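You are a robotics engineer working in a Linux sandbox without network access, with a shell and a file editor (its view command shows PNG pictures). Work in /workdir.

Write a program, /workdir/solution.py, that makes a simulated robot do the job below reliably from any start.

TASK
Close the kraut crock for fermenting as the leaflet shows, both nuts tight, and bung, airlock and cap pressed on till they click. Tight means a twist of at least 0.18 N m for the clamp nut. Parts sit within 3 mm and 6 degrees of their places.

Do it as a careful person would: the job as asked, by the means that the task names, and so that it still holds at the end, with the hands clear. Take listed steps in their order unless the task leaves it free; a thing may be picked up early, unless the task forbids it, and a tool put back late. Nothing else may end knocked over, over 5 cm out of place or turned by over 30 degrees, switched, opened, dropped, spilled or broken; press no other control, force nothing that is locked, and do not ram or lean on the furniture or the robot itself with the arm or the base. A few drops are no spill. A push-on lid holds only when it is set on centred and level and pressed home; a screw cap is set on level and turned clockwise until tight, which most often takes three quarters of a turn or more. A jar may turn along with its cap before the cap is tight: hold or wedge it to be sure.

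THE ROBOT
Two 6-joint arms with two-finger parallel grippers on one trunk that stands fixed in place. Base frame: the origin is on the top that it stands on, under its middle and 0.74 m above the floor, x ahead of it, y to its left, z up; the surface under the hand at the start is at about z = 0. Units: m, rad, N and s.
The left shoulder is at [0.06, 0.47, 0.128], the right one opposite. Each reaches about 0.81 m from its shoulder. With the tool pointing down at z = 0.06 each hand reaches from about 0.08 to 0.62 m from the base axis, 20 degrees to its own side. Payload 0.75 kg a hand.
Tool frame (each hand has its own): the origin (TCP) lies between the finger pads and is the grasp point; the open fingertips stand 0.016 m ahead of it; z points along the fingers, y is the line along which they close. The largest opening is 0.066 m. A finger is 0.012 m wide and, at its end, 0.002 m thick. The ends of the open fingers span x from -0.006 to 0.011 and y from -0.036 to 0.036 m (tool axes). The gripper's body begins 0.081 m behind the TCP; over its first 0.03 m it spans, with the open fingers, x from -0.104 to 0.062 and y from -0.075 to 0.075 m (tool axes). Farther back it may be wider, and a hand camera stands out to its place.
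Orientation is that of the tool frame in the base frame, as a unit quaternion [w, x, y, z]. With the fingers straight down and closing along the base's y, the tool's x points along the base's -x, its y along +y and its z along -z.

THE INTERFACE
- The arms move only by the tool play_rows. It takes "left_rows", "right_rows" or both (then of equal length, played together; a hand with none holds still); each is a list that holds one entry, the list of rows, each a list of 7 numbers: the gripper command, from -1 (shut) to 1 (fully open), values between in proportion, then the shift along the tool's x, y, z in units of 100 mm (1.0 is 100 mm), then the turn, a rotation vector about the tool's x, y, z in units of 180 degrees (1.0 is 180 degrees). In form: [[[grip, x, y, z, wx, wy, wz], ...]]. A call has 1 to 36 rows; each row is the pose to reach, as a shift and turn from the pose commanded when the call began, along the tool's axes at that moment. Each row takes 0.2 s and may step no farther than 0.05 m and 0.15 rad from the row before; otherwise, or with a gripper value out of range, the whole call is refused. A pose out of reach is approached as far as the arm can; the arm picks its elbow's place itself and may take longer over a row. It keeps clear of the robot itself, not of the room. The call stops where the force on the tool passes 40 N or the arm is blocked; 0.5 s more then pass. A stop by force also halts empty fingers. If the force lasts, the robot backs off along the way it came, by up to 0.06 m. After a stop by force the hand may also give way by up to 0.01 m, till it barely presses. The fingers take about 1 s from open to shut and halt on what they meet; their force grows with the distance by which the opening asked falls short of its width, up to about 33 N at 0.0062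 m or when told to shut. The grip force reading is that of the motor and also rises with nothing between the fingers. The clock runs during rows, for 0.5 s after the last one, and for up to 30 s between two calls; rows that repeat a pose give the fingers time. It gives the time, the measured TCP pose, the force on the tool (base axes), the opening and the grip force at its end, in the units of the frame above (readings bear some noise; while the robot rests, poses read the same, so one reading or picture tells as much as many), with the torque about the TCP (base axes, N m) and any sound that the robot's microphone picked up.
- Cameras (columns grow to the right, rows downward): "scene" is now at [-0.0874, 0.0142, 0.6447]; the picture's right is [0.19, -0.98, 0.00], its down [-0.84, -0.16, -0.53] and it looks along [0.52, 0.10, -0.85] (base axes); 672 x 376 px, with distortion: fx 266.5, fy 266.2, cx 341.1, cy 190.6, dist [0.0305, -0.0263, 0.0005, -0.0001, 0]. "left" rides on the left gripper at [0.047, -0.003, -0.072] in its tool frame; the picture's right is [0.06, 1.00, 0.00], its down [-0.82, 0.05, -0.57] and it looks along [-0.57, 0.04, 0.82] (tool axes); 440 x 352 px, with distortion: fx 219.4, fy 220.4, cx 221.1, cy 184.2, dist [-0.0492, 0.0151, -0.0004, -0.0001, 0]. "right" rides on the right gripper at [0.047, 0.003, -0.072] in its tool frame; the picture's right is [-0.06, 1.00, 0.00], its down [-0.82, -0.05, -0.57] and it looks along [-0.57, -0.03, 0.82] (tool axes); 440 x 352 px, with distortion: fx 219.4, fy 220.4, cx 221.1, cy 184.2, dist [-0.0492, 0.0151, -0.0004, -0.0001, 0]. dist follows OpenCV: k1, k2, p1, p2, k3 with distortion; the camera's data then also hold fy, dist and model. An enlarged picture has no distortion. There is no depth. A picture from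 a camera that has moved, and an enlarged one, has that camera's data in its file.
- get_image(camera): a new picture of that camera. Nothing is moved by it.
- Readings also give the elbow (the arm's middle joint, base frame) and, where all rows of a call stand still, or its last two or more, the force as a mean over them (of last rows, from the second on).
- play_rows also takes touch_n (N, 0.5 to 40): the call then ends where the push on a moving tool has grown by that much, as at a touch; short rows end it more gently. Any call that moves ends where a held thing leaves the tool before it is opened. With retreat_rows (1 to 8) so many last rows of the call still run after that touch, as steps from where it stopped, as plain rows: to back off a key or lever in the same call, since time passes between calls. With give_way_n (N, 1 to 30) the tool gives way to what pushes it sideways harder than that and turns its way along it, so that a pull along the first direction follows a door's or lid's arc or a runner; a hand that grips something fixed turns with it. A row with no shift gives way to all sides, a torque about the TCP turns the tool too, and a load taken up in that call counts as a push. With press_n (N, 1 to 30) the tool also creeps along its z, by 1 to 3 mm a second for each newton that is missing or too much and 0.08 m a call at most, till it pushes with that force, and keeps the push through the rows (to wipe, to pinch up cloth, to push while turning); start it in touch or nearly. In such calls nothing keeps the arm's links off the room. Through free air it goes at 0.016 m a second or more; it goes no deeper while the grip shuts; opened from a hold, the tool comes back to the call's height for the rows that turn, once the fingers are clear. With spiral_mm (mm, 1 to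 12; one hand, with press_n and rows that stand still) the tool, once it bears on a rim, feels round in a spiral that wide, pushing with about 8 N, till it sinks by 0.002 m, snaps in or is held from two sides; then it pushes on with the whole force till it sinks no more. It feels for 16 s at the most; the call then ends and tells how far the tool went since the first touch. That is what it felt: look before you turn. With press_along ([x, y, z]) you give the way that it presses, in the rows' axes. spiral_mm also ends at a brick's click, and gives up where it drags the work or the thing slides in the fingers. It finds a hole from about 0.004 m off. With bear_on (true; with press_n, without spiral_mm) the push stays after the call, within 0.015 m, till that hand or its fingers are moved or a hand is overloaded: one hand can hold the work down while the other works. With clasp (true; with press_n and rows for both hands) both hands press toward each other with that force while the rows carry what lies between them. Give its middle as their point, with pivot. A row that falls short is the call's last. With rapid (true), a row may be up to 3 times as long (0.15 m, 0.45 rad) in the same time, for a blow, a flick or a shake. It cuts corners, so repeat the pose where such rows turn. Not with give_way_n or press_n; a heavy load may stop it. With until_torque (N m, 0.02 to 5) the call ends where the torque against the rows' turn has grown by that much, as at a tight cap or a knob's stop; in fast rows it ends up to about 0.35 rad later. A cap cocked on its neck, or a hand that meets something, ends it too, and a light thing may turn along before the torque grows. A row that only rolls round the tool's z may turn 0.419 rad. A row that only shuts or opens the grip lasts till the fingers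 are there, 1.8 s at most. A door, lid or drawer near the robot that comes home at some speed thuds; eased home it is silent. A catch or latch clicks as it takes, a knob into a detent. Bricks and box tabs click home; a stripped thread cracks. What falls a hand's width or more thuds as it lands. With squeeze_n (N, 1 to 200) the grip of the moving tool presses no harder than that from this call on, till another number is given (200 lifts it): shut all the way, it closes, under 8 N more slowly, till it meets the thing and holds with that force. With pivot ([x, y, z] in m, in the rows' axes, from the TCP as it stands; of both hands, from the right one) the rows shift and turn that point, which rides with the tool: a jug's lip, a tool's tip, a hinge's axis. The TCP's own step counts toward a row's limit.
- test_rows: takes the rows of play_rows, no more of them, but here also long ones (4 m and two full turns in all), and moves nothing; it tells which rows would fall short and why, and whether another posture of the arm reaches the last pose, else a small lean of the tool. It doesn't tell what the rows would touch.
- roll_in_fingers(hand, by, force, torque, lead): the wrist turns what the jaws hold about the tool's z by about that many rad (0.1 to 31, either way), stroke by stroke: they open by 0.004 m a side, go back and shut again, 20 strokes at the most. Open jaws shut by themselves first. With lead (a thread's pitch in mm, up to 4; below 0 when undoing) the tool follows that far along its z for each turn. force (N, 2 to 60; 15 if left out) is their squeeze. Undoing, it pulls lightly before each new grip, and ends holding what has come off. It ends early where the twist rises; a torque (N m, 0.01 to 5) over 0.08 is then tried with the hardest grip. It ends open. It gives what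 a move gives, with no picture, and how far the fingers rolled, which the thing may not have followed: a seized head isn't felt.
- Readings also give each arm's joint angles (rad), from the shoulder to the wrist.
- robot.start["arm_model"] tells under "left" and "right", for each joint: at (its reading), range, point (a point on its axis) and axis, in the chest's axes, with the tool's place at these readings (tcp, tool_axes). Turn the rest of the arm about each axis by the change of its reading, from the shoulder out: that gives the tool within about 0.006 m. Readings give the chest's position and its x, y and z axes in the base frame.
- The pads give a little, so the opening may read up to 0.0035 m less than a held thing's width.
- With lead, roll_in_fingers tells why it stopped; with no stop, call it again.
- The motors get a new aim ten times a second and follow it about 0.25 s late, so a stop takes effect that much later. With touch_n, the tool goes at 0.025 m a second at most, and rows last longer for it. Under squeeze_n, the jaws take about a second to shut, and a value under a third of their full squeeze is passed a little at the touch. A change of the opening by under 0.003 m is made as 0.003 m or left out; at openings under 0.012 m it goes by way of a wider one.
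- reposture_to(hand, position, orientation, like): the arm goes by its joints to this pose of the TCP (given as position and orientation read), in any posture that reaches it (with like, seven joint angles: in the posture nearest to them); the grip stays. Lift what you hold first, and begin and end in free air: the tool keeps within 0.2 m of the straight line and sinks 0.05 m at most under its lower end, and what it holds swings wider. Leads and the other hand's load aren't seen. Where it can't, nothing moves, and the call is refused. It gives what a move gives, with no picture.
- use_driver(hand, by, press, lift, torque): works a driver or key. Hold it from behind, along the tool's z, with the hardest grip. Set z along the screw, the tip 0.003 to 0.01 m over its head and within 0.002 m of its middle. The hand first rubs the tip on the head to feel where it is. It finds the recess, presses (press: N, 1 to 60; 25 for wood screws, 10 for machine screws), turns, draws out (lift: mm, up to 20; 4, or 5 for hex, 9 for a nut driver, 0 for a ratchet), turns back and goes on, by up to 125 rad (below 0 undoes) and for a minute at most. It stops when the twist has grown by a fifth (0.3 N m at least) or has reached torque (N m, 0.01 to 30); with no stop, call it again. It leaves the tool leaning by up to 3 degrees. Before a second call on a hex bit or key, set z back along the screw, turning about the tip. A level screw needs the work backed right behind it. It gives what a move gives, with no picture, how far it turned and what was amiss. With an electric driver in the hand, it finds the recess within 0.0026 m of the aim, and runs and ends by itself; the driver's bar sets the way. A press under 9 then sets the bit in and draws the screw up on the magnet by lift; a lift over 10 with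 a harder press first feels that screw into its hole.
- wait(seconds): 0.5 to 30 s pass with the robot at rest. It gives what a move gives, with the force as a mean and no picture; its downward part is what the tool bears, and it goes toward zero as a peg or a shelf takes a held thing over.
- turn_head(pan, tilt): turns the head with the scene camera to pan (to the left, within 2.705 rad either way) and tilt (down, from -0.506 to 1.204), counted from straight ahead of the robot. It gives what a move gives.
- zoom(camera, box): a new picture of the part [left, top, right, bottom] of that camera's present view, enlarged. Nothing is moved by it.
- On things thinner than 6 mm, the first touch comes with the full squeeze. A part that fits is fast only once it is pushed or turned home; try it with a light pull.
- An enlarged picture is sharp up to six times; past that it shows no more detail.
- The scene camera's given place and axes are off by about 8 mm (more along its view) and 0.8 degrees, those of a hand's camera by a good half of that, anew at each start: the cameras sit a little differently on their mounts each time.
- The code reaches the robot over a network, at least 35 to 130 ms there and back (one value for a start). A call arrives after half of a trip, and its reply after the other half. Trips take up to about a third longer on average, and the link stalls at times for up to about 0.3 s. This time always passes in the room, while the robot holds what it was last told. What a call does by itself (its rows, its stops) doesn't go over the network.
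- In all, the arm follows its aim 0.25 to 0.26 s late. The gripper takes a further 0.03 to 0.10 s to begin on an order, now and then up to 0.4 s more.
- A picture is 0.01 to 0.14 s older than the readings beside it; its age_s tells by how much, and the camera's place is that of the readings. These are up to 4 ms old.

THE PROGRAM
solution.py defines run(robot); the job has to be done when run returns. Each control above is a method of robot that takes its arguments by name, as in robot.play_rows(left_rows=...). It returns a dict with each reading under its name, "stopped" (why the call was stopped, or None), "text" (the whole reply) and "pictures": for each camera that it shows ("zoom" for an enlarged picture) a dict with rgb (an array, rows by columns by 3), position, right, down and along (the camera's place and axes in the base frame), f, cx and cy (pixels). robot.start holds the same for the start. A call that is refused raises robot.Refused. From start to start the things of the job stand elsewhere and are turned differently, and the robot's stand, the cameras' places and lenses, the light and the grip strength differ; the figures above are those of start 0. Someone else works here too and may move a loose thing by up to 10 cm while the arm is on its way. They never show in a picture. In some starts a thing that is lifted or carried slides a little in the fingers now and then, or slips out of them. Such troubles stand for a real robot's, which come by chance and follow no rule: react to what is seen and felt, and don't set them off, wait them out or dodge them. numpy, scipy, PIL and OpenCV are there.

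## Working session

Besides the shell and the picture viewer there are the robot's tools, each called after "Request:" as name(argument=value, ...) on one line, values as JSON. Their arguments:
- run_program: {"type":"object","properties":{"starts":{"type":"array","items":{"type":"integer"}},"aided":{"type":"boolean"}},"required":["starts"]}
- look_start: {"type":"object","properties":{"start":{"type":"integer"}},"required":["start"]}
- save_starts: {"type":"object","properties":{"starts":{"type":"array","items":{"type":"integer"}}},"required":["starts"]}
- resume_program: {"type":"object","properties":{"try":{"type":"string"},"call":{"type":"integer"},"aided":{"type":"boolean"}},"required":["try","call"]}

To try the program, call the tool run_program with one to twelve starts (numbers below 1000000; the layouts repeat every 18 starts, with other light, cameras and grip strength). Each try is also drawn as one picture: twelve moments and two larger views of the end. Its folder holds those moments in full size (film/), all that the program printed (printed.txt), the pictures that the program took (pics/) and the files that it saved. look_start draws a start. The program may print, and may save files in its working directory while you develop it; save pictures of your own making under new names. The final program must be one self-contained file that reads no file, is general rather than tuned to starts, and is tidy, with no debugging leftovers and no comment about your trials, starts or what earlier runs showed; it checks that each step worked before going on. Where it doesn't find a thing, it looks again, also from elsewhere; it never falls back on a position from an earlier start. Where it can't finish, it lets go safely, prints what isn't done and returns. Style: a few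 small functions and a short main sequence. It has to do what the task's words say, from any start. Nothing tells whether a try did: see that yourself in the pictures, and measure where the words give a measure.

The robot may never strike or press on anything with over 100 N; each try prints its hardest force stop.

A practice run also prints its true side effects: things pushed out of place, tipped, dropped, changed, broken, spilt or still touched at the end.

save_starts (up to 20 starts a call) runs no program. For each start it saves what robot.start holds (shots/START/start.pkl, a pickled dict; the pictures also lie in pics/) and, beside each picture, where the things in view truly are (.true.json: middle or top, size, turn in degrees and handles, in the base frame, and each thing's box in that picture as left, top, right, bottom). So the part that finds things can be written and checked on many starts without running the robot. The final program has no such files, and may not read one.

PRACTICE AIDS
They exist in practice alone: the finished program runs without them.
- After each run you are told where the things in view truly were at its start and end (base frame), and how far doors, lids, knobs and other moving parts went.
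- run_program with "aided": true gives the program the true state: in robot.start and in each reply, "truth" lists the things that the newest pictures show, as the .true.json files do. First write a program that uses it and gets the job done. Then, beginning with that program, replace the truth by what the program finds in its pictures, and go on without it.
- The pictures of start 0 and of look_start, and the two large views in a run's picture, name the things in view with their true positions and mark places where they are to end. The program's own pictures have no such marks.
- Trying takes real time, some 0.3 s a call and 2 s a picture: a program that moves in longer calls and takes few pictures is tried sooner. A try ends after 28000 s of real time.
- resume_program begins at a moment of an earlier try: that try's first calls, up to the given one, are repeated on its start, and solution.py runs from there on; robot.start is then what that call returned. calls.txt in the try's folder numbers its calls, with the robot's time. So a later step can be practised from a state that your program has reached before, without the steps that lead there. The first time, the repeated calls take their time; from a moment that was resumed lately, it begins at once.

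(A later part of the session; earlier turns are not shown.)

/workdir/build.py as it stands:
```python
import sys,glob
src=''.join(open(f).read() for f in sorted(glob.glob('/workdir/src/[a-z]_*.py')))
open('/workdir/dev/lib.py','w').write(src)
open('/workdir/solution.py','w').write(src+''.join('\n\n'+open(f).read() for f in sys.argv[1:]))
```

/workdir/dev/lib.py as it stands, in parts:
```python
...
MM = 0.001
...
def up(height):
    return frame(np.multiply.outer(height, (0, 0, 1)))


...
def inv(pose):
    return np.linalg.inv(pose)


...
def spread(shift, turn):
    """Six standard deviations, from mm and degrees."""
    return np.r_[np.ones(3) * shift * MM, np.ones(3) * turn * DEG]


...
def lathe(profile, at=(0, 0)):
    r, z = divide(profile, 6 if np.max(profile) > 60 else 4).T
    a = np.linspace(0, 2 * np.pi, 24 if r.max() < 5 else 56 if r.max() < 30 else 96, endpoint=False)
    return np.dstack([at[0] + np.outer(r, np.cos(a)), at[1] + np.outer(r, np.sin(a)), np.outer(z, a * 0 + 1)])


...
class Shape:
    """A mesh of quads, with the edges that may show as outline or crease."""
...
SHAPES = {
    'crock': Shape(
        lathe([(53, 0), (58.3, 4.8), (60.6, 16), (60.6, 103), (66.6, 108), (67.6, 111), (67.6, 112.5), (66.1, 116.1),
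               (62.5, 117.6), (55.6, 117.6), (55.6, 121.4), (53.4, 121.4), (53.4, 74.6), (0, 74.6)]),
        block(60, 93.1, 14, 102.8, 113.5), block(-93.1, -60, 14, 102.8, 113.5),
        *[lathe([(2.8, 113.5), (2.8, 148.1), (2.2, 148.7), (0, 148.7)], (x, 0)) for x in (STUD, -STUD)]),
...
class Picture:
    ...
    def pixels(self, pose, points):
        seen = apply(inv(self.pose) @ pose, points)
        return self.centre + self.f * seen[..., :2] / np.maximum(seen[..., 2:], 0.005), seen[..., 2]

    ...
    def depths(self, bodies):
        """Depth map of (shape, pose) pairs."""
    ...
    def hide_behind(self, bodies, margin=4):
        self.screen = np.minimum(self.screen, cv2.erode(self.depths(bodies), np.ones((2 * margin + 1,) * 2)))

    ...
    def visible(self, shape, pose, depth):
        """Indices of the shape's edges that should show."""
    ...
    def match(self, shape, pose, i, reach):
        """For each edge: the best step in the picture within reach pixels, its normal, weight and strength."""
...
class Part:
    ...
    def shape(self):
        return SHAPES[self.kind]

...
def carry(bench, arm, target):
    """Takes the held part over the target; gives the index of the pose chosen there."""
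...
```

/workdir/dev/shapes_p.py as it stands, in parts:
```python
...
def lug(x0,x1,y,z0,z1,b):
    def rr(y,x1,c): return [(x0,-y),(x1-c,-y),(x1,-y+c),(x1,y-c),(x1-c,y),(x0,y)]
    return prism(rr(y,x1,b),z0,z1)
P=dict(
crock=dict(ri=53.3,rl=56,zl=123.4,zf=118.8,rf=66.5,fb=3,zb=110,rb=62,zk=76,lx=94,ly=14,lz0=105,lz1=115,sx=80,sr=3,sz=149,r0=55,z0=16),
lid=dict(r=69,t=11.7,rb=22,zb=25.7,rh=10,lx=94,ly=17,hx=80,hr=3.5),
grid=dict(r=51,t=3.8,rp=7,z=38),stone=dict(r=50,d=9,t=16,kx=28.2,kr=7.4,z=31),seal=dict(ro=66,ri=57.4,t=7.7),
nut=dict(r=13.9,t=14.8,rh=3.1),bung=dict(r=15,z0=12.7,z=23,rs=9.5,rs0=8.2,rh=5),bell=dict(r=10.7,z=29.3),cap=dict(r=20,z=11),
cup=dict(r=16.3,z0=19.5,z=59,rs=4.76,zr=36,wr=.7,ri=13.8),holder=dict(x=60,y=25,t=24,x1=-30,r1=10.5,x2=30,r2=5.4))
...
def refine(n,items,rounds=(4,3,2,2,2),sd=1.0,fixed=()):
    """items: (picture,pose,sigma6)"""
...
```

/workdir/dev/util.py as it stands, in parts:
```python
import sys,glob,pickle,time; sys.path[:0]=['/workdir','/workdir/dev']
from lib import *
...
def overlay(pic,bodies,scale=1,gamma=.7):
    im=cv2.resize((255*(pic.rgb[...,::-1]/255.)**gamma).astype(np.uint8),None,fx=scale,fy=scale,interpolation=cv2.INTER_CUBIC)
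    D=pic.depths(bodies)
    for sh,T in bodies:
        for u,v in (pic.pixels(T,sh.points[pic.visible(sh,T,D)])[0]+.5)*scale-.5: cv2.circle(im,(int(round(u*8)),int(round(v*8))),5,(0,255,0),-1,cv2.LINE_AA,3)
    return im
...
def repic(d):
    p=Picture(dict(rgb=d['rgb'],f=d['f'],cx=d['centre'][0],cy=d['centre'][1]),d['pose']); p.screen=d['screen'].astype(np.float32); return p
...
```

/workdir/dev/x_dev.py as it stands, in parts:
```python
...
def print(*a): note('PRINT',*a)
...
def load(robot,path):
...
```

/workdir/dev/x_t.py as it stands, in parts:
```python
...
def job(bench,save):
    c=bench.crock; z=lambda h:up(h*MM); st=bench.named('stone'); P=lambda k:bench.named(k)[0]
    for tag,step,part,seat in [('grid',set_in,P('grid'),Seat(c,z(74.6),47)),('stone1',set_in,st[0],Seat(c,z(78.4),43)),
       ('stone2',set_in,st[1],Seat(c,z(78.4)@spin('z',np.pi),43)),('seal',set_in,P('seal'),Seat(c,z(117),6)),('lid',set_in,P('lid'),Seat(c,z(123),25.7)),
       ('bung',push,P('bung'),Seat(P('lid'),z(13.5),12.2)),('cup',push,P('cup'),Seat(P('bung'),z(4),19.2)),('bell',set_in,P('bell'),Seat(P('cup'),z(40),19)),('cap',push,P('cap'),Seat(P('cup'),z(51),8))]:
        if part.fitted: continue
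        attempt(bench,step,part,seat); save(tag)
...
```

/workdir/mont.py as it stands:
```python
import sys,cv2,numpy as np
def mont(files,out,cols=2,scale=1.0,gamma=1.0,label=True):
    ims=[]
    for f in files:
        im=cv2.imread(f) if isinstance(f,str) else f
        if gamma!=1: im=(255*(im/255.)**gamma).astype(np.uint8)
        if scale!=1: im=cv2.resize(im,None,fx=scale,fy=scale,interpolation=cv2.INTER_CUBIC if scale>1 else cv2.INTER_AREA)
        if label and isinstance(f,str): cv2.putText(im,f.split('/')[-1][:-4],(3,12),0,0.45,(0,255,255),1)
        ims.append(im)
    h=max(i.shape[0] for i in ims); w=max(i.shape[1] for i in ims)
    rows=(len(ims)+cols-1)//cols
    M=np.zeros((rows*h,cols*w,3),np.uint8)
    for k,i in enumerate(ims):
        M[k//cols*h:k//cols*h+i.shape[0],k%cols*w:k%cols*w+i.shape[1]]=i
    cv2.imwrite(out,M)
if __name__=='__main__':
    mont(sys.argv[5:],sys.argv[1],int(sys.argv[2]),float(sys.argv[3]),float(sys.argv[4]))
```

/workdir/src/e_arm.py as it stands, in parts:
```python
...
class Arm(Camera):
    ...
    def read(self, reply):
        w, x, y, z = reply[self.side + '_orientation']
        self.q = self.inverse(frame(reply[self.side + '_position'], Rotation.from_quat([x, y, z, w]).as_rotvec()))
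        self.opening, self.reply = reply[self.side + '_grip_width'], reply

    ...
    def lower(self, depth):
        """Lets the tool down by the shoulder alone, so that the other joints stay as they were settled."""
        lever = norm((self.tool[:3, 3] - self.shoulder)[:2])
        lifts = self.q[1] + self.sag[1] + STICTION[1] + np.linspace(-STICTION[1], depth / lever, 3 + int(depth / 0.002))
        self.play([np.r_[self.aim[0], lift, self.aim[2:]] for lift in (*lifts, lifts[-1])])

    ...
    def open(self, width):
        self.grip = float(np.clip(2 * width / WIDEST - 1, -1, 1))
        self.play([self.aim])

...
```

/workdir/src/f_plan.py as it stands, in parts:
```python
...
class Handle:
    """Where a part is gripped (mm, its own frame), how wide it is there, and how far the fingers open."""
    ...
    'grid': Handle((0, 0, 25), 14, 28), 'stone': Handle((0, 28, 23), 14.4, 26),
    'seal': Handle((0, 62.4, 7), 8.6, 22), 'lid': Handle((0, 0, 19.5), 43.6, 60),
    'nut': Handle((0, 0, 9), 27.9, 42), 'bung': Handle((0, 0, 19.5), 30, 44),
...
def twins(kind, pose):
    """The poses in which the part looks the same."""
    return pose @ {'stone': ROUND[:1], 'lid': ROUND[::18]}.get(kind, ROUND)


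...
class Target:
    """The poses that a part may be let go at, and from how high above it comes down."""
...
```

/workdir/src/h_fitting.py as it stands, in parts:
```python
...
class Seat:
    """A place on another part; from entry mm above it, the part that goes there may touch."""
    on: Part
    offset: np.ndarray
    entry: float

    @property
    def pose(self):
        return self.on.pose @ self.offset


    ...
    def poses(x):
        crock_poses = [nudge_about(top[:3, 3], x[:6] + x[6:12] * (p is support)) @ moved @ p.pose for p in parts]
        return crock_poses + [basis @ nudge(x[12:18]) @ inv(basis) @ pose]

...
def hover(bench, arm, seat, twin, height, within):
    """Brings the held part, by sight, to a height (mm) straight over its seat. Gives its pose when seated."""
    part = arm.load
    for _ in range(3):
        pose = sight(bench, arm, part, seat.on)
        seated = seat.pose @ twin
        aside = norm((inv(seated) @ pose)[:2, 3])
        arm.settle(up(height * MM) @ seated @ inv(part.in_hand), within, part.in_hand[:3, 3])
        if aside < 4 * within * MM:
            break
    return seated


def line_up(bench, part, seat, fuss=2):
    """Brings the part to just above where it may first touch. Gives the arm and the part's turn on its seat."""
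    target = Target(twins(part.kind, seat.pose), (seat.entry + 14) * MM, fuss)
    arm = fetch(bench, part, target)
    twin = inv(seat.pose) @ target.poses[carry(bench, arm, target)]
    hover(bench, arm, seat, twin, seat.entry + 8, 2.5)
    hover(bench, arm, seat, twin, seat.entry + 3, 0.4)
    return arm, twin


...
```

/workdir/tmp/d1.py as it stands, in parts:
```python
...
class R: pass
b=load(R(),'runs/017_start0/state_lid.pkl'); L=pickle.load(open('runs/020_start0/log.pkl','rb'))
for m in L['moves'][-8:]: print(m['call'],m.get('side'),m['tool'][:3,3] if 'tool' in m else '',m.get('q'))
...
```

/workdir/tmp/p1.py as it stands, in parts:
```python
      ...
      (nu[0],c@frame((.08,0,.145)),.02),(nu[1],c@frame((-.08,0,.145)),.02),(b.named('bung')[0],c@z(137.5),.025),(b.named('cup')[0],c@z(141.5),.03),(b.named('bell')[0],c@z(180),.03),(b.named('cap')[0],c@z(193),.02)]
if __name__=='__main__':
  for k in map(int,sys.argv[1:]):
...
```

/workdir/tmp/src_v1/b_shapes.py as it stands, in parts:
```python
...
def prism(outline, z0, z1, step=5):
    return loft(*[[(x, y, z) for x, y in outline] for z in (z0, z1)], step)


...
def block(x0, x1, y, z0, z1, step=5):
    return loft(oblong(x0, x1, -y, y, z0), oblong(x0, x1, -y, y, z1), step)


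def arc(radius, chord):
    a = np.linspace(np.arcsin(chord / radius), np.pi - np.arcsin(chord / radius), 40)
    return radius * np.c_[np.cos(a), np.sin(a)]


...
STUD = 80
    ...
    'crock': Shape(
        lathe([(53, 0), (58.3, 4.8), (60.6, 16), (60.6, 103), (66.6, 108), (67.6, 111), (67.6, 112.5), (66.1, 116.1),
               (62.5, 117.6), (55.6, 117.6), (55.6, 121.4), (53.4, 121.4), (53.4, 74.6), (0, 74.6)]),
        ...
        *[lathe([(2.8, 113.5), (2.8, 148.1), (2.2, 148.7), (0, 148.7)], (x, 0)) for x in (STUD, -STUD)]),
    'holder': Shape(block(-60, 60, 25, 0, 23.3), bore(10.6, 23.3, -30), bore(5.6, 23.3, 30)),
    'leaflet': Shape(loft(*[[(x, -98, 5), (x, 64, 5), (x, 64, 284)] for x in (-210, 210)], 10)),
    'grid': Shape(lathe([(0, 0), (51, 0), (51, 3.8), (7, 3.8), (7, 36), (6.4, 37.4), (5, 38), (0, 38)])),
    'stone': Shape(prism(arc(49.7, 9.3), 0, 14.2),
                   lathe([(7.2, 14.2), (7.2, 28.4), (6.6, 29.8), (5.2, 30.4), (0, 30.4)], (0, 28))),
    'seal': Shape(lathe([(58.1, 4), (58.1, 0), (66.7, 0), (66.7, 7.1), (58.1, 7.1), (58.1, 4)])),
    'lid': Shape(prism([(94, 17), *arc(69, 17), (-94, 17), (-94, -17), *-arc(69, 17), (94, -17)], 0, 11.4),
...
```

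```bash
cd /workdir && cut -c1-200 runs/027_start0/notes.txt | tail -32; cut -c1-200 runs/027_start7/notes.txt | tail -24
```

```text
[62] == saved ready
[72] PRINT grid: the grid is not where it was
[96] picked grid left cost 0.1 lean 0 w 12.4 [ 0.7 -1.3  0.8 -0.6 -1.4  0.2]
[100]  sight grid l 0.74 0.61 [ -1.8  -2.  145. ] tilt 1.8 true [ -1.7  -1.5 145. ] 2
[103]  sight grid l 0.76 0.6 [  1.3  -0.6 146.4] tilt 0.5 true [  1.    0.3 146. ] 0
[114]  sight grid l 0.75 0.57 [-0.7 -1.  93.8] tilt 0.3 true [-1.  -0.3 94. ] 0
[114] misfit grid [1.2 0.2 0.3]
[114] == saved grid
[134] picked stone left cost 0.7 lean 1 w 14.8 [-0.4 -0.2 -0.1  0.7  1.6  0.5]
[140]  sight stone l 0.67 0.59 [  0.4  27.4 151.9] tilt 4.4 true [  0.   26.9 152. ] 2
[143]  sight stone l 0.7 0.57 [  1.3  30.2 143.9] tilt 0.5 true [  1.2  30.3 143. ] 3
[152]  sight stone l 0.64 0.54 [-0.6 27.6 99. ] tilt 1.2 true [-0.9 26.7 99. ] 3
[158]  sight stone l 0.72 0.57 [ 0.9 28.6 94.2] tilt 2.1 true [ 0.7 28.2 94. ] 0
[158] misfit stone [1.3 0.6 2.1]
[158] == saved stone1
[177] picked stone left cost 0.7 lean 1 w 14.8 [-0.6  0.5  0.2 -2.2  0.5  0.3]
[182]  sight stone l 0.73 0.62 [  0.7 -30.  151. ] tilt 3.3 true [ -0.2 -30.1 151. ] 3
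[186]  sight stone l 0.72 0.6 [  0.6 -30.  145.5] tilt 0.2 true [ -0.2 -30.1 145. ] 1
[194]  sight stone l 0.72 0.63 [ -0.5 -30.4 100.9] tilt 0.4 true [ -1.2 -30.3 101. ] 1
[202]  sight stone l 0.7 0.61 [ -1.  -29.2  94.4] tilt 1.1 true [ -1.4 -29.4  94. ] 0
[202] misfit stone [1.  0.8 1.1]
[202] == saved stone2
[211] PRINT seal: no way to grip the seal where it is or where it goes
[217] PRINT seal: no way to grip the seal where it is or where it goes
[223] PRINT seal: no way to grip the seal where it is or where it goes
[229] PRINT seal: no way to grip the seal where it is or where it goes
[235] PRINT seal: no way to grip the seal where it is or where it goes
[241] PRINT seal: no way to grip the seal where it is or where it goes
[241] EXC (Trouble('gave up on the seal'), ['attempt'])
[241] == saved exc
[143] picked stone left cost 0.7 lean 1 w 14.6 [ 0.4 -1.7  1.2 -1.1  0.4  0. ]
[148]  sight stone l 0.68 0.67 [ -0.4  28.7 154.4] tilt 0.5 true [ -0.5  28.  154. ] 1
[151]  sight stone l 0.68 0.67 [ -0.2  29.  145. ] tilt 0.5 true [ -0.5  29.  145. ] 1
[157]  sight stone l 0.48 0.65 [  0.7  28.9 100.8] tilt 0.2 true [  0.5  29.  101. ] 1
[167]  sight stone l 0.64 0.67 [-1.  29.3 95.1] tilt 0.9 true [-0.5 29.  94. ] 0
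[167] misfit stone [1.  1.5 0.9]
[167] == saved stone1
[188] picked stone left cost 0.7 lean 0 w 14.6 [-0.2  0.3  0.2 -0.6  0.5  0.2]
[193]  sight stone l 0.67 0.69 [ -1.4 -31.8 149.9] tilt 0.8 true [ -1.4 -32.  149. ] 1
[196]  sight stone l 0.67 0.68 [  0.4 -30.5 146.9] tilt 0.3 true [  0.5 -30.  146. ] 1
[205]  sight stone l 0.47 0.58 [  0.5 -31.1 101.3] tilt 1.1 true [  0.5 -31.  101. ] 1
[210]  sight stone l 0.46 0.53 [ -0.7 -30.5  97.9] tilt 0.5 true [ -0.5 -30.   97. ] 1
[217]  sight stone l 0.53 0.55 [ -0.3 -29.2  94.3] tilt 1.2 true [  0.5 -30.   94. ] 0
[217] misfit stone [0.4 0.7 1.6]
[217] == saved stone2
[235] picked seal left cost 13.1 lean 30 w 7.2 [-3.4 -0.8 -0.6  0.7 -0.6  2.2]
[235] PRINT seal: the seal cannot be set down as it is held
[255] PRINT seal: no way to grip the seal where it is or where it goes
[260] PRINT seal: no way to grip the seal where it is or where it goes
[265] PRINT seal: no way to grip the seal where it is or where it goes
[270] PRINT seal: no way to grip the seal where it is or where it goes
[275] PRINT seal: no way to grip the seal where it is or where it goes
[275] EXC (Trouble('gave up on the seal'), ['attempt'])
[275] == saved exc
```

```bash
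cd /workdir && cat > dev/view.py <<'E'
"""view.py run cols scale call[r][:n] ... : overlays of logged measurements (n: index among that call's entries)"""
import sys; sys.path.insert(0,'/workdir/dev')
from util import *
import os,re
def entries(run): return pickle.load(open(glob.glob(f'/workdir/runs/{run}*/log.pkl')[0],'rb'))['log']
def draw(e,scale,raw=False,label=''):
    pic=repic(e['pic']); im=cv2.resize((255*(pic.rgb[...,::-1]/255.)**.7).astype(np.uint8),None,fx=scale,fy=scale,interpolation=cv2.INTER_CUBIC if scale>1 else cv2.INTER_AREA)
    bodies=[(SHAPES[k],p) for k,p in zip(e['kinds'],e['poses'])]; D=pic.depths(bodies)
    for n,(sh,T) in enumerate([] if raw else bodies):
        for u,v in (pic.pixels(T,sh.points[pic.visible(sh,T,D)])[0]+.5)*scale-.5: cv2.circle(im,(int(round(u*8)),int(round(v*8))),5,(255,0,255) if n==len(bodies)-1 else (0,255,0),-1,cv2.LINE_AA,3)
    cv2.putText(im,label+' %s %.2f'%(e['kinds'][-1],e['q']),(3,14),0,.45,(0,255,255),1,cv2.LINE_AA); return im
def sheet(ims,cols):
    h=max(i.shape[0] for i in ims); w=max(i.shape[1] for i in ims); out=np.zeros((h*-(-len(ims)//cols),w*cols,3),np.uint8)
    for n,i in enumerate(ims): out[n//cols*h:n//cols*h+i.shape[0],n%cols*w:n%cols*w+i.shape[1]]=i
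    cv2.imwrite('/workdir/tmp/a.png',out)
if __name__=='__main__':
    if os.path.exists('/workdir/tmp/a.png'): os.remove('/workdir/tmp/a.png')
    run,cols,scale=sys.argv[1],int(sys.argv[2]),float(sys.argv[3]); L=entries(run); ims=[]
    for spec in sys.argv[4:]:
        c,raw,n=re.match(r'(\d+)(r?):?(\d*)',spec).groups(); es=[e for e in L if e['call']==int(c)]
        ims+=[draw(e,scale,bool(raw),spec) for e in ([es[int(n)]] if n else es)]
    sheet(ims,cols)
E
python3 dev/view.py 027_start0 2 1.1 202r 202
```

```text
(no output)
```

View /workdir/tmp/a.png

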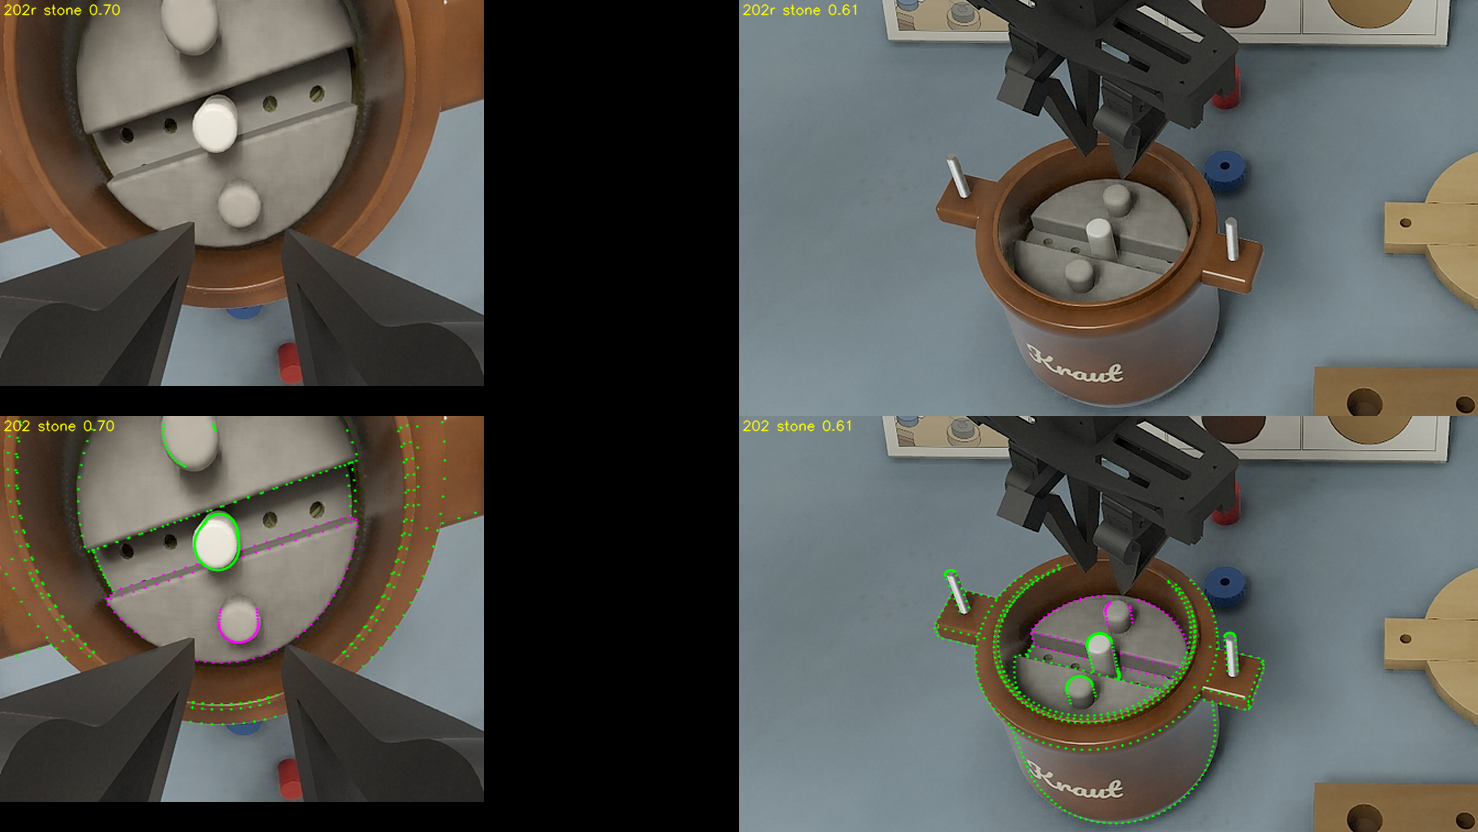

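```bash
cd /workdir && cat > tmp/r1.py <<'E'
import sys; sys.path.insert(0,'dev')
from shapes_p import *
import view
items=[]
for run in ('027_start0','027_start7'):
    for e in view.entries(run):
        if e['kinds'][0]=='crock':
            p=repic(e['pic']); p.hide_behind([(SHAPES[k],T) for k,T in zip(e['kinds'][1:],e['poses'][1:])],2)
            items.append((p,e['poses'][0],spread(3,[.3,.3,1])))
print(len(items))
items=items[::2][:14]+items[1::2][:14]
P['crock'].update(ri=53.3,rl=55.6,zl=121,zf=115,rf=66.5,fb=2,zb=108,rb=60.6,zk=74.6,lx=93.5,ly=14,lz0=103,lz1=113.5,sx=80,sr=2.9,sz=148.7,r0=53,z0=16)
sc=refine('crock',items,(5,4,3,2,2),fixed=('sx','sz'))
ims=[overlay(items[i][0],sc[i],2) for i in (3,16)]
view.sheet([i[150:750,300:1200] if i.shape[1]>1000 else i[:600] for i in ims],2)
E
time python3 tmp/r1.py
```

```text
66
crock 28 q 0.66 ri=54.04 rl=55.47 zl=119.75? zf=117.40? rf=67.57 fb=4.10? zb=108.46? rb=60.20? zk=73.90? lx=92.51 ly=13.50 lz0=102.17? lz1=114.08? sx=79.99 sr=2.89 sz=148.69 r0=53.06? z0=16.04?
real	0m5.326s
user	0m6.072s
sys	0m0.351s
```

View /workdir/tmp/a.png

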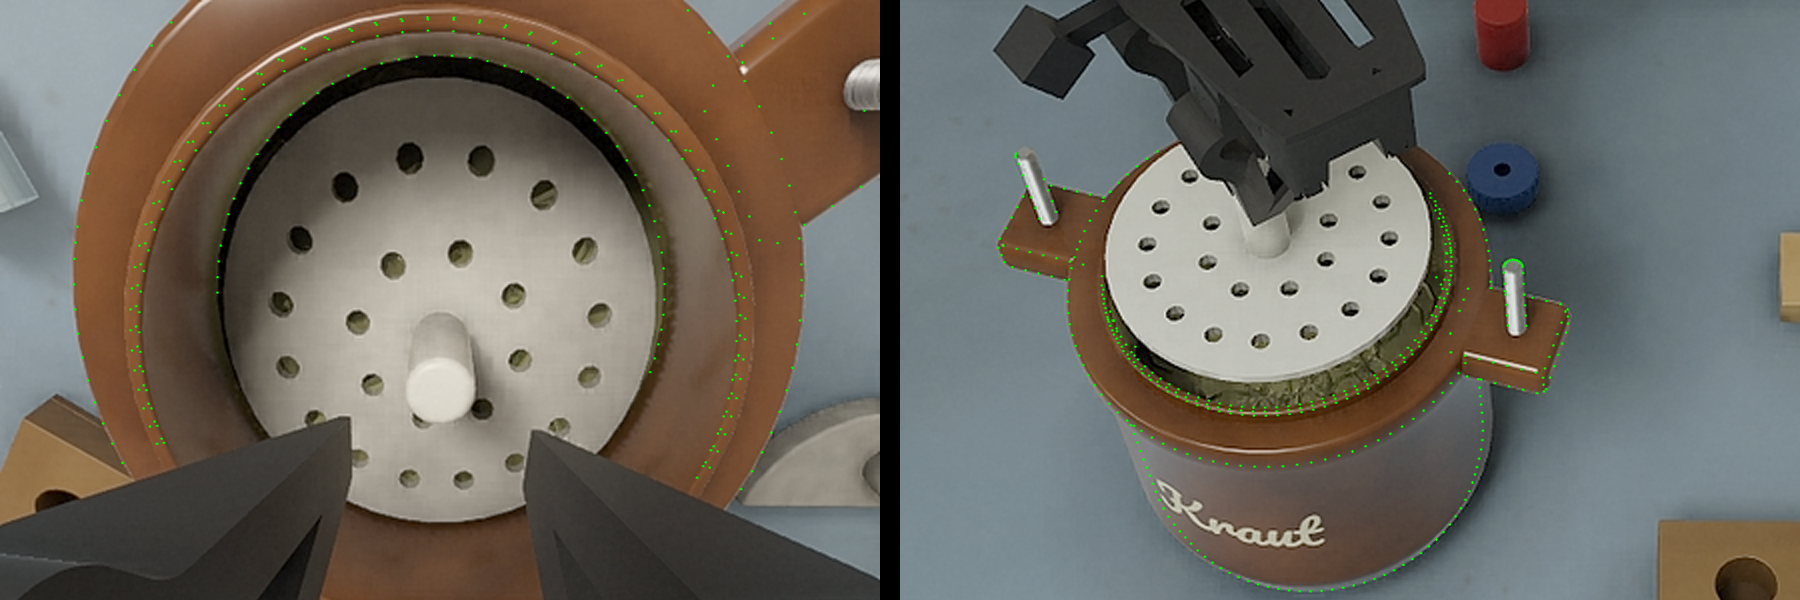

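```bash
cd /workdir && cat > tmp/r1.py <<'E'
import sys; sys.path.insert(0,'dev')
from shapes_p import *
import shapes_p,view
items=[]
for run in ('027_start0','027_start7'):
    for e in view.entries(run):
        if e['kinds'][0]=='crock':
            p=repic(e['pic']); p.hide_behind([(SHAPES[k],T) for k,T in zip(e['kinds'][1:],e['poses'][1:])],2)
            items.append((p,e['poses'][0],spread(3,[.3,.3,1])))
items=items[::2][:14]+items[1::2][:14]+items[30::2]
def crock(ri,rl,zl,zf,rf,fb,zb,rb,zk,lx,ly,lz0,lz1,sx,sr,sz,r0,z0,rb2,c):
    return Shape(lathe([(r0,0),(r0*.3+rb2*.7,z0*.3),(rb2,z0),(rb,zb-12),(rf-2,zb-4),(rf,zb),(rf,zf-fb),(rf-.3*fb,zf-.3*fb),(rf-fb,zf),(rl+.8,zf),(rl,zf+.8),(rl,zl-c),(rl-c,zl),(ri+c,zl),(ri,zl-c),(ri,zk),(0,zk)]),
      lug(60,lx,ly,lz0,lz1,1.5),lug(-lx,-60,ly,lz0,lz1,1.5)[:, :]*1 if 0 else lug(60,lx,ly,lz0,lz1,1.5)*(-1,-1,1),*[lathe([(sr,lz1),(sr,sz-.6),(sr-.6,sz),(0,sz)],(s*sx,0)) for s in(-1,1)])
shapes_p.crock=crock
P['crock'].update(ri=54,rl=57,zl=120,zf=115,rf=68,fb=2,zb=110,rb=63,zk=74.6,lx=93.5,ly=14,lz0=103,lz1=114,sx=80,sr=2.9,sz=148.7,r0=55,z0=16,rb2=63,c=.7)
sc=refine('crock',items,(6,5,4,3,2,2),fixed=('sx','sz','zf','c'))
ims=[overlay(items[i][0],sc[i],2) for i in (3,16)]
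view.sheet([i[150:750,300:1200] if i.shape[1]>1000 else i[:600] for i in ims],2)
E
time python3 tmp/r1.py
```

```text
crock 46 q 0.73 ri=54.04 rl=56.75 zl=119.80 zf=115.00 rf=67.75 fb=2.09? zb=110.21? rb=64.56? zk=73.35? lx=92.78 ly=13.70 lz0=101.95? lz1=113.56? sx=79.99 sr=2.94 sz=148.69 r0=48.72? z0=18.37? rb2=63.49 c=0.71
real	0m9.402s
user	0m11.288s
sys	0m0.392s
```

View /workdir/tmp/a.png

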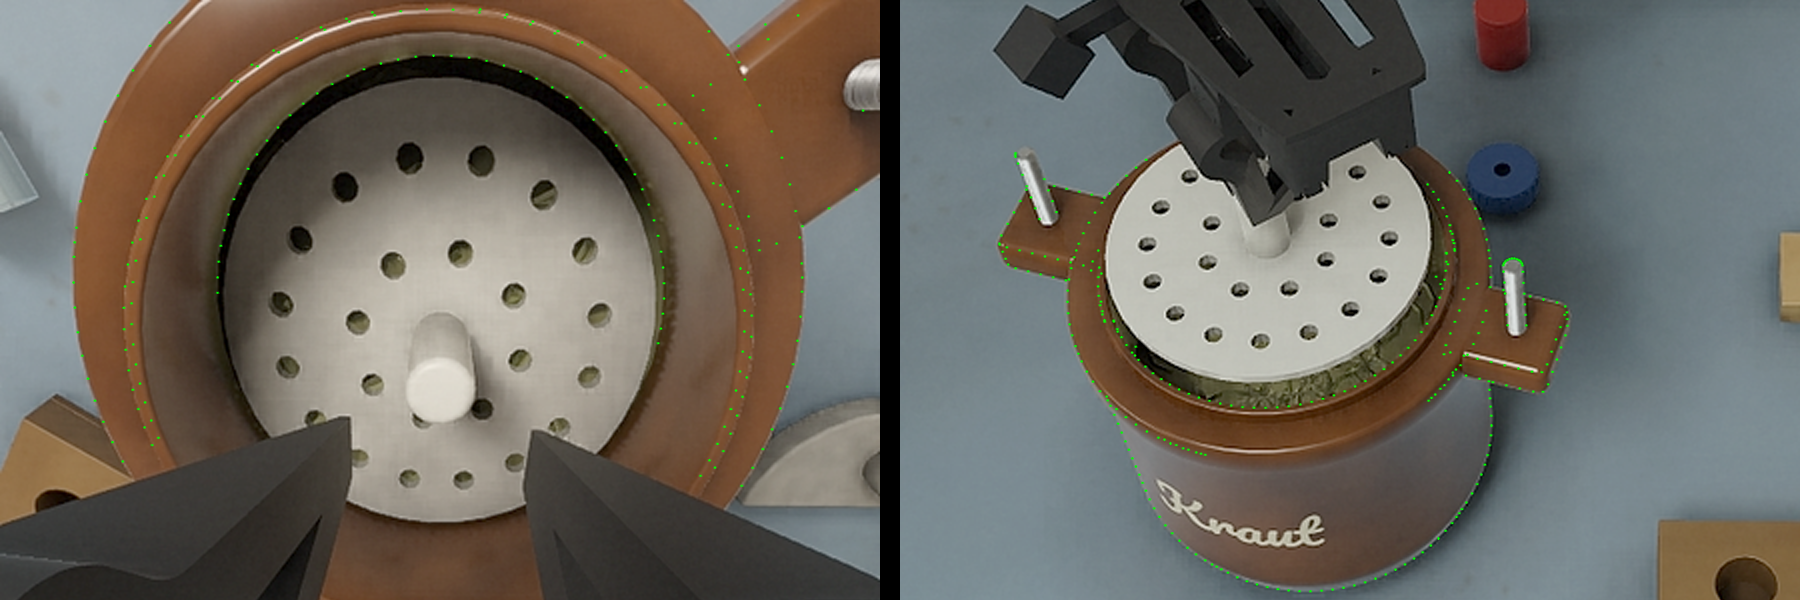

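```bash
cd /workdir && python3 - <<'E'
s=open('src/b_shapes.py').read()
a=s.index("        lathe([(53, 0)"); b=s.index("    'holder'")
s=s[:a]+'''        lathe([(49, 0), (59, 5.5), (63.5, 18), (64.5, 98), (65.8, 106), (67.8, 110), (67.8, 113), (67.2, 114.4), (65.7, 115),
               (57.6, 115), (56.8, 115.8), (56.8, 119.1), (56.1, 119.8), (54.7, 119.8), (54, 119.1), (54, 73.5), (0, 73.5)]),
        block(60, 92.7, 13.7, 102, 113.6), block(-92.7, -60, 13.7, 102, 113.6),
        *[lathe([(2.9, 113.6), (2.9, 148.1), (2.3, 148.7), (0, 148.7)], (x, 0)) for x in (STUD, -STUD)]),
'''+s[b:]
open('src/b_shapes.py','w').write(s)
E
python3 build.py dev/x_dev.py dev/x_t.py
cat > tmp/r2.py <<'E'
import sys; sys.path.insert(0,'dev')
from shapes_p import *
import shapes_p,view
def gather(kind,runs,sg=spread(3,1),qmin=.5,most=30):
    items=[]
    for run in runs:
        for e in view.entries(run):
            if kind in e['kinds'] and e['q']>qmin:
                i=e['kinds'].index(kind); p=repic(e['pic']); p.hide_behind([(SHAPES[k],T) for j,(k,T) in enumerate(zip(e['kinds'],e['poses'])) if j!=i],2)
                items.append((p,e['poses'][i],sg))
    return items[::len(items)//most+1]
if __name__=='__main__':
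  runs=['017_start0','027_start7','027_start0','025_start0','024_start0']
  P['seal'].update(ro=66,ri=58,t=7.8)
  it=gather('seal',runs); sc=refine('seal',it,(4,3,2,2),fixed=('ro',))
  ims=[overlay(it[i][0],sc[i],1.5) for i in (0,1,2,3)]
  view.sheet(ims,2)
  P['lid'].update(t=12,zb=26); refine('lid',gather('lid',runs),fixed=('hx',))
  P['stone'].update(t=14.2,z=30.6); refine('stone',gather('stone',runs[1:3]),fixed=('r',))
  refine('grid',gather('grid',runs[1:3]),fixed=('r',))
E
time python3 tmp/r2.py
```

```text
seal 25 q 0.80 ro=66.01 ri=57.27 t=6.85?
lid 20 q 0.93 r=68.96? t=11.30? rb=21.88 zb=25.24? rh=9.91 lx=94.07? ly=17.09 hx=80.00 hr=3.65?
stone 28 q 0.79 r=50.01 d=9.43? t=14.16? kx=27.70? kr=7.48? z=30.56?
grid 22 q 0.92 r=51.01 t=3.29? rp=7.00 z=37.62?
real	0m7.576s
user	0m9.672s
sys	0m0.524s
```

View /workdir/tmp/a.png

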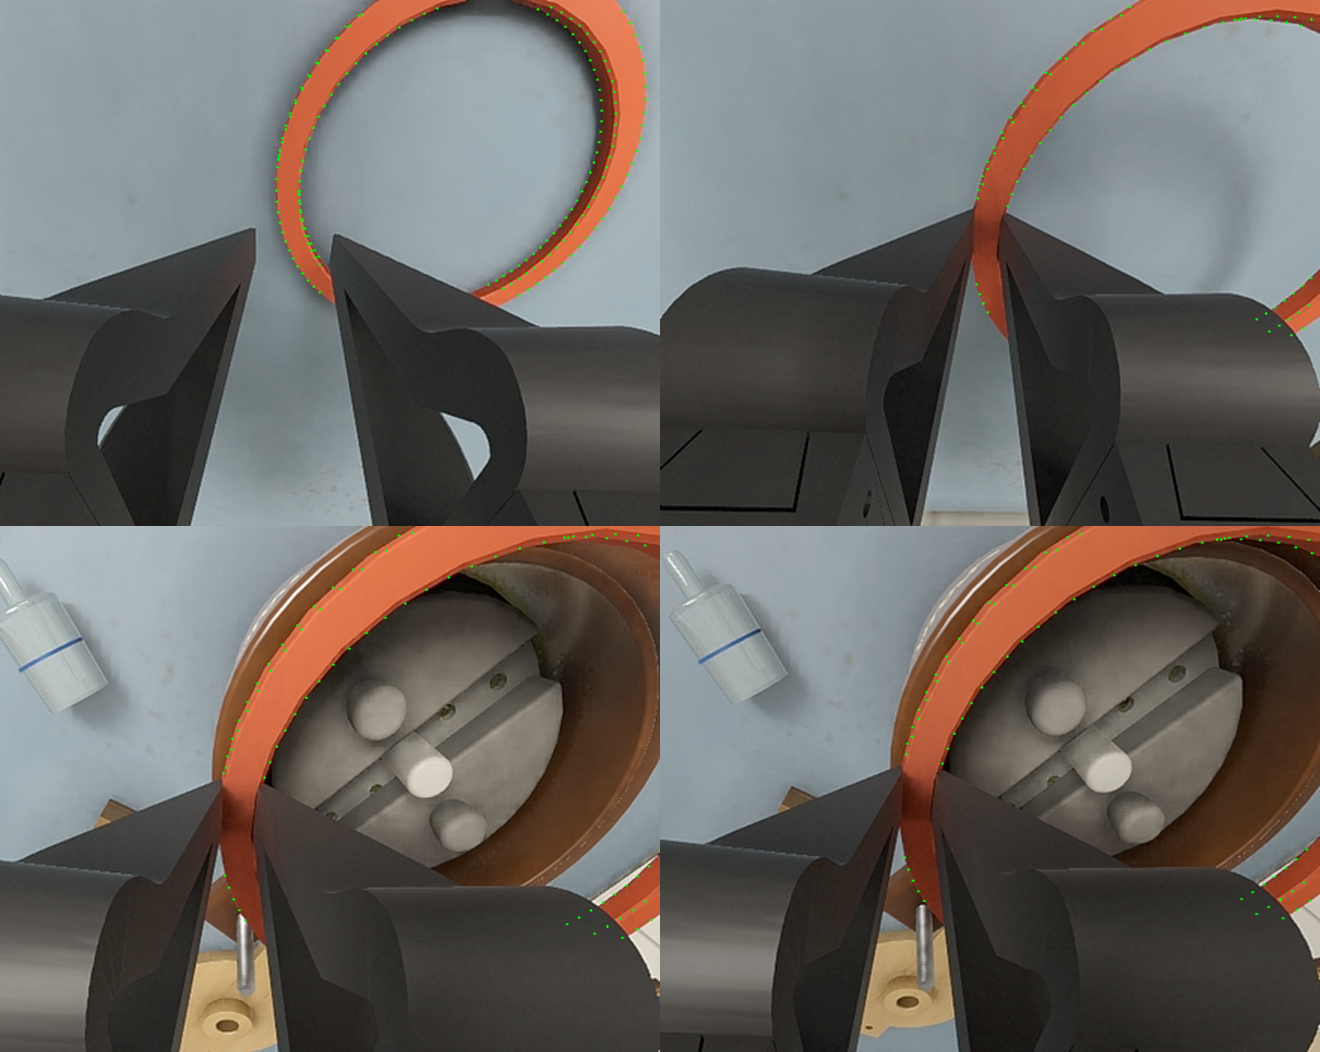

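```bash
cd /workdir && python3 - <<'E'
s=open('src/b_shapes.py').read()
s=s.replace("[(58.1, 4), (58.1, 0), (66.7, 0), (66.7, 7.1), (58.1, 7.1), (58.1, 4)]","[(57.7, 4), (57.7, 0), (66.3, 0), (66.3, 7.4), (57.7, 7.4), (57.7, 4)]")
s=s.replace("prism(arc(49.7, 9.3), 0, 14.2)","prism(arc(50, 9.4), 0, 14.2)").replace("lathe([(7.2, 14.2), (7.2, 28.4), (6.6, 29.8), (5.2, 30.4), (0, 30.4)], (0, 28))","lathe([(7.4, 14.2), (7.4, 28.6), (6.8, 30), (5.4, 30.6), (0, 30.6)], (0, 27.8))")
open('src/b_shapes.py','w').write(s)
s=open('src/f_plan.py').read()
s=s.replace("Handle((0, 62.4, 7), 8.6, 22)","Handle((0, 62, 8.5), 8.6, 20)")
open('src/f_plan.py','w').write(s)
s=open('src/h_fitting.py').read()
s=s.replace('''from entry mm above it, the part that goes there may touch."""''','''the part that goes there may touch from entry mm above it, and is let go drop mm above it."""''')
s=s.replace("    entry: float\n","    entry: float\n    drop: float = 0.0\n")
s=s.replace("Target(twins(part.kind, seat.pose), (seat.entry + 14) * MM, fuss)","Target(twins(part.kind, seat.pose @ up(seat.drop * MM)), (seat.entry - seat.drop + 14) * MM, fuss)")
s=s.replace("twin = inv(seat.pose) @ target.poses[carry(bench, arm, target)]","twin = twins(part.kind, np.eye(4))[carry(bench, arm, target)]")
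s=s.replace('''    seated = seat.pose @ twin
    arm.lower(min''','''    seated = seat.pose @ twin @ up(seat.drop * MM)
    arm.lower(min''')
open('src/h_fitting.py','w').write(s)
s=open('dev/x_t.py').read()
s=s.replace("Seat(c,z(117),6)","Seat(c,z(115),5,3)").replace("Seat(P('cup'),z(40),19)","Seat(P('cup'),z(24),35,28)").replace("z(74.6),47","z(74.6),45.5").replace("z(78.4),43","z(78.4),42").replace("np.pi),43","np.pi),42")
open('dev/x_t.py','w').write(s)
E
python3 build.py dev/x_dev.py dev/x_t.py
```

```text
(no output)
```

Request:
run_program(starts=[0,7,10], aided=true)

```text
start 0: the program ran to its end; ended at 818 s after 510 calls; force stops 0; side effects: kc bung is still touched; picture: runs/028_start0/film.png
truly, at the start (base frame, m): kraut crock middle [0.299, 0.114, 0.075], turned -105.0 degrees; pressing grid middle [0.235, 0.333, 0.019], turned 171.0 degrees; weight stone middle [0.457, 0.386, 0.016], turned -103.0 degrees; weight stone middle [0.472, 0.165, 0.016], turned 37.0 degrees; rubber seal middle [0.405, 0.564, 0.004], turned 166.0 degrees; crock lid middle [0.376, -0.151, 0.013], turned -91.0 degrees; airlock bell middle [0.497, 0.054, 0.015], turned -60.0 degrees; clamp nut middle [0.069, 0.177, 0.008], turned -13.0 degrees; clamp nut middle [0.422, 0.051, 0.008], turned 4.0 degrees; rubber bung middle [0.267, -0.229, 0.012], turned -174.0 degrees; airlock cup middle [0.155, 0.061, 0.017], turned -36.0 degrees; dust cap middle [0.149, -0.288, 0.006], turned -39.0 degrees; airlock holder middle [0.235, -0.07, 0.012], turned -90.0 degrees; kraut crock leaflet middle [0.644, 0.1, 0.133], turned -90.0 degrees
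truly, at the end (base frame, m): kraut crock middle [0.299, 0.114, 0.075], turned -105.0 degrees; pressing grid middle [0.299, 0.112, 0.094], turned 156.0 degrees; weight stone middle [0.273, 0.119, 0.094], turned 76.0 degrees; weight stone middle [0.325, 0.103, 0.094], turned -105.0 degrees; rubber seal middle [0.3, 0.114, 0.119], turned 99.0 degrees; crock lid middle [0.299, 0.113, 0.136], turned -105.0 degrees; airlock bell middle [0.497, 0.054, 0.015], turned -60.0 degrees; clamp nut middle [0.069, 0.177, 0.008], turned -13.0 degrees; clamp nut middle [0.422, 0.051, 0.008], turned 4.0 degrees; rubber bung middle [0.347, -0.024, 0.057], turned 94.0 degrees; airlock cup middle [0.155, 0.061, 0.017], turned -36.0 degrees; dust cap middle [0.149, -0.288, 0.006], turned -39.0 degrees; airlock holder middle [0.235, -0.07, 0.012], turned -90.0 degrees; kraut crock leaflet middle [0.644, 0.1, 0.133], turned -90.0 degrees
EXC Trouble('gave up on the bung')

start 7: the program ran to its end; ended at 473 s after 303 calls; force stops 0; side effects: none; picture: runs/028_start7/film.png
truly, at the start (base frame, m): kraut crock middle [0.372, 0.152, 0.075], turned -1.0 degrees; pressing grid middle [0.184, 0.326, 0.019], turned -66.0 degrees; weight stone middle [0.329, 0.32, 0.016], turned -54.0 degrees; weight stone middle [0.421, 0.366, 0.016], turned 77.0 degrees; rubber seal middle [0.303, 0.554, 0.004], turned -64.0 degrees; crock lid middle [0.37, -0.151, 0.013], turned -86.0 degrees; airlock bell middle [0.124, -0.326, 0.015], turned 85.0 degrees; clamp nut middle [0.16, 0.029, 0.008], turned -18.0 degrees; clamp nut middle [0.194, 0.158, 0.008], turned -134.0 degrees; rubber bung middle [0.484, -0.12, 0.012], turned -7.0 degrees; airlock cup middle [0.415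, 0.023, 0.017], turned -171.0 degrees; dust cap middle [0.149, -0.193, 0.006], turned -138.0 degrees; airlock holder middle [0.235, -0.07, 0.012], turned -90.0 degrees; kraut crock leaflet middle [0.644, 0.1, 0.133], turned -90.0 degrees
truly, at the end (base frame, m): kraut crock middle [0.372, 0.152, 0.075], turned -1.0 degrees; pressing grid middle [0.372, 0.152, 0.094], turned -58.0 degrees; weight stone middle [0.373, 0.183, 0.094], turned -1.0 degrees; weight stone middle [0.371, 0.121, 0.094], turned 178.0 degrees; rubber seal middle [0.373, 0.152, 0.119], turned -124.0 degrees; crock lid middle [0.372, 0.144, 0.16], turned -1.0 degrees; airlock bell middle [0.124, -0.326, 0.015], turned 85.0 degrees; clamp nut middle [0.16, 0.029, 0.008], turned -18.0 degrees; clamp nut middle [0.194, 0.158, 0.008], turned -134.0 degrees; rubber bung middle [0.484, -0.12, 0.012], turned -7.0 degrees; airlock cup middle [0.415, 0.023, 0.017], turned -171.0 degrees; dust cap middle [0.149, -0.193, 0.006], turned -138.0 degrees
EXC Trouble('gave up on the lid')

start 10: the program ran to its end; ended at 909 s after 571 calls; force stops 2, the hardest at 45 N; side effects: none; picture: runs/028_start10/film.png
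truly, at the start (base frame, m): kraut crock middle [0.411, 0.154, 0.075], turned 131.0 degrees; pressing grid middle [0.097, 0.207, 0.019], turned -172.0 degrees; weight stone middle [0.47, 0.336, 0.016], turned -143.0 degrees; weight stone middle [0.343, 0.362, 0.016], turned -1.0 degrees; rubber seal middle [0.36, 0.501, 0.004], turned -28.0 degrees; crock lid middle [0.42, -0.137, 0.013], turned -91.0 degrees; airlock bell middle [0.158, -0.359, 0.015], turned 20.0 degrees; clamp nut middle [0.294, -0.119, 0.008], turned -104.0 degrees; clamp nut middle [0.21, 0.124, 0.008], turned 40.0 degrees; rubber bung middle [0.142, -0.063, 0.012], turned 4.0 degrees; airlock cup middle [0.093, -0.141, 0.017], turned 135.0 degrees; dust cap middle [0.378, -0.304, 0.006], turned -170.0 degrees; airlock holder middle [0.235, -0.07, 0.012], turned -90.0 degrees; kraut crock leaflet middle [0.652, 0.12, 0.133], turned -90.0 degrees
truly, at the end (base frame, m): kraut crock middle [0.411, 0.154, 0.075], turned 131.0 degrees; weight stone middle [0.388, 0.135, 0.094], turned 131.0 degrees; weight stone middle [0.434, 0.173, 0.094], turned -47.0 degrees; rubber seal middle [0.412, 0.154, 0.119], turned -66.0 degrees; crock lid middle [0.412, 0.153, 0.136], turned -48.0 degrees; airlock bell middle [0.413, 0.154, 0.184], turned -51.0 degrees; clamp nut middle [0.294, -0.119, 0.008], turned -104.0 degrees; clamp nut middle [0.21, 0.124, 0.008], turned 40.0 degrees; rubber bung middle [0.412, 0.153, 0.15], turned -92.0 degrees; airlock cup middle [0.412, 0.153, 0.174], turned 35.0 degrees; dust cap middle [0.412, 0.153, 0.201], turned -151.0 degrees; kraut crock leaflet middle [0.652, 0.12, 0.133], turned -90.0 degrees; airlock holder middle [0.235, -0.07, 0.012], turned -90.0 degrees
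```

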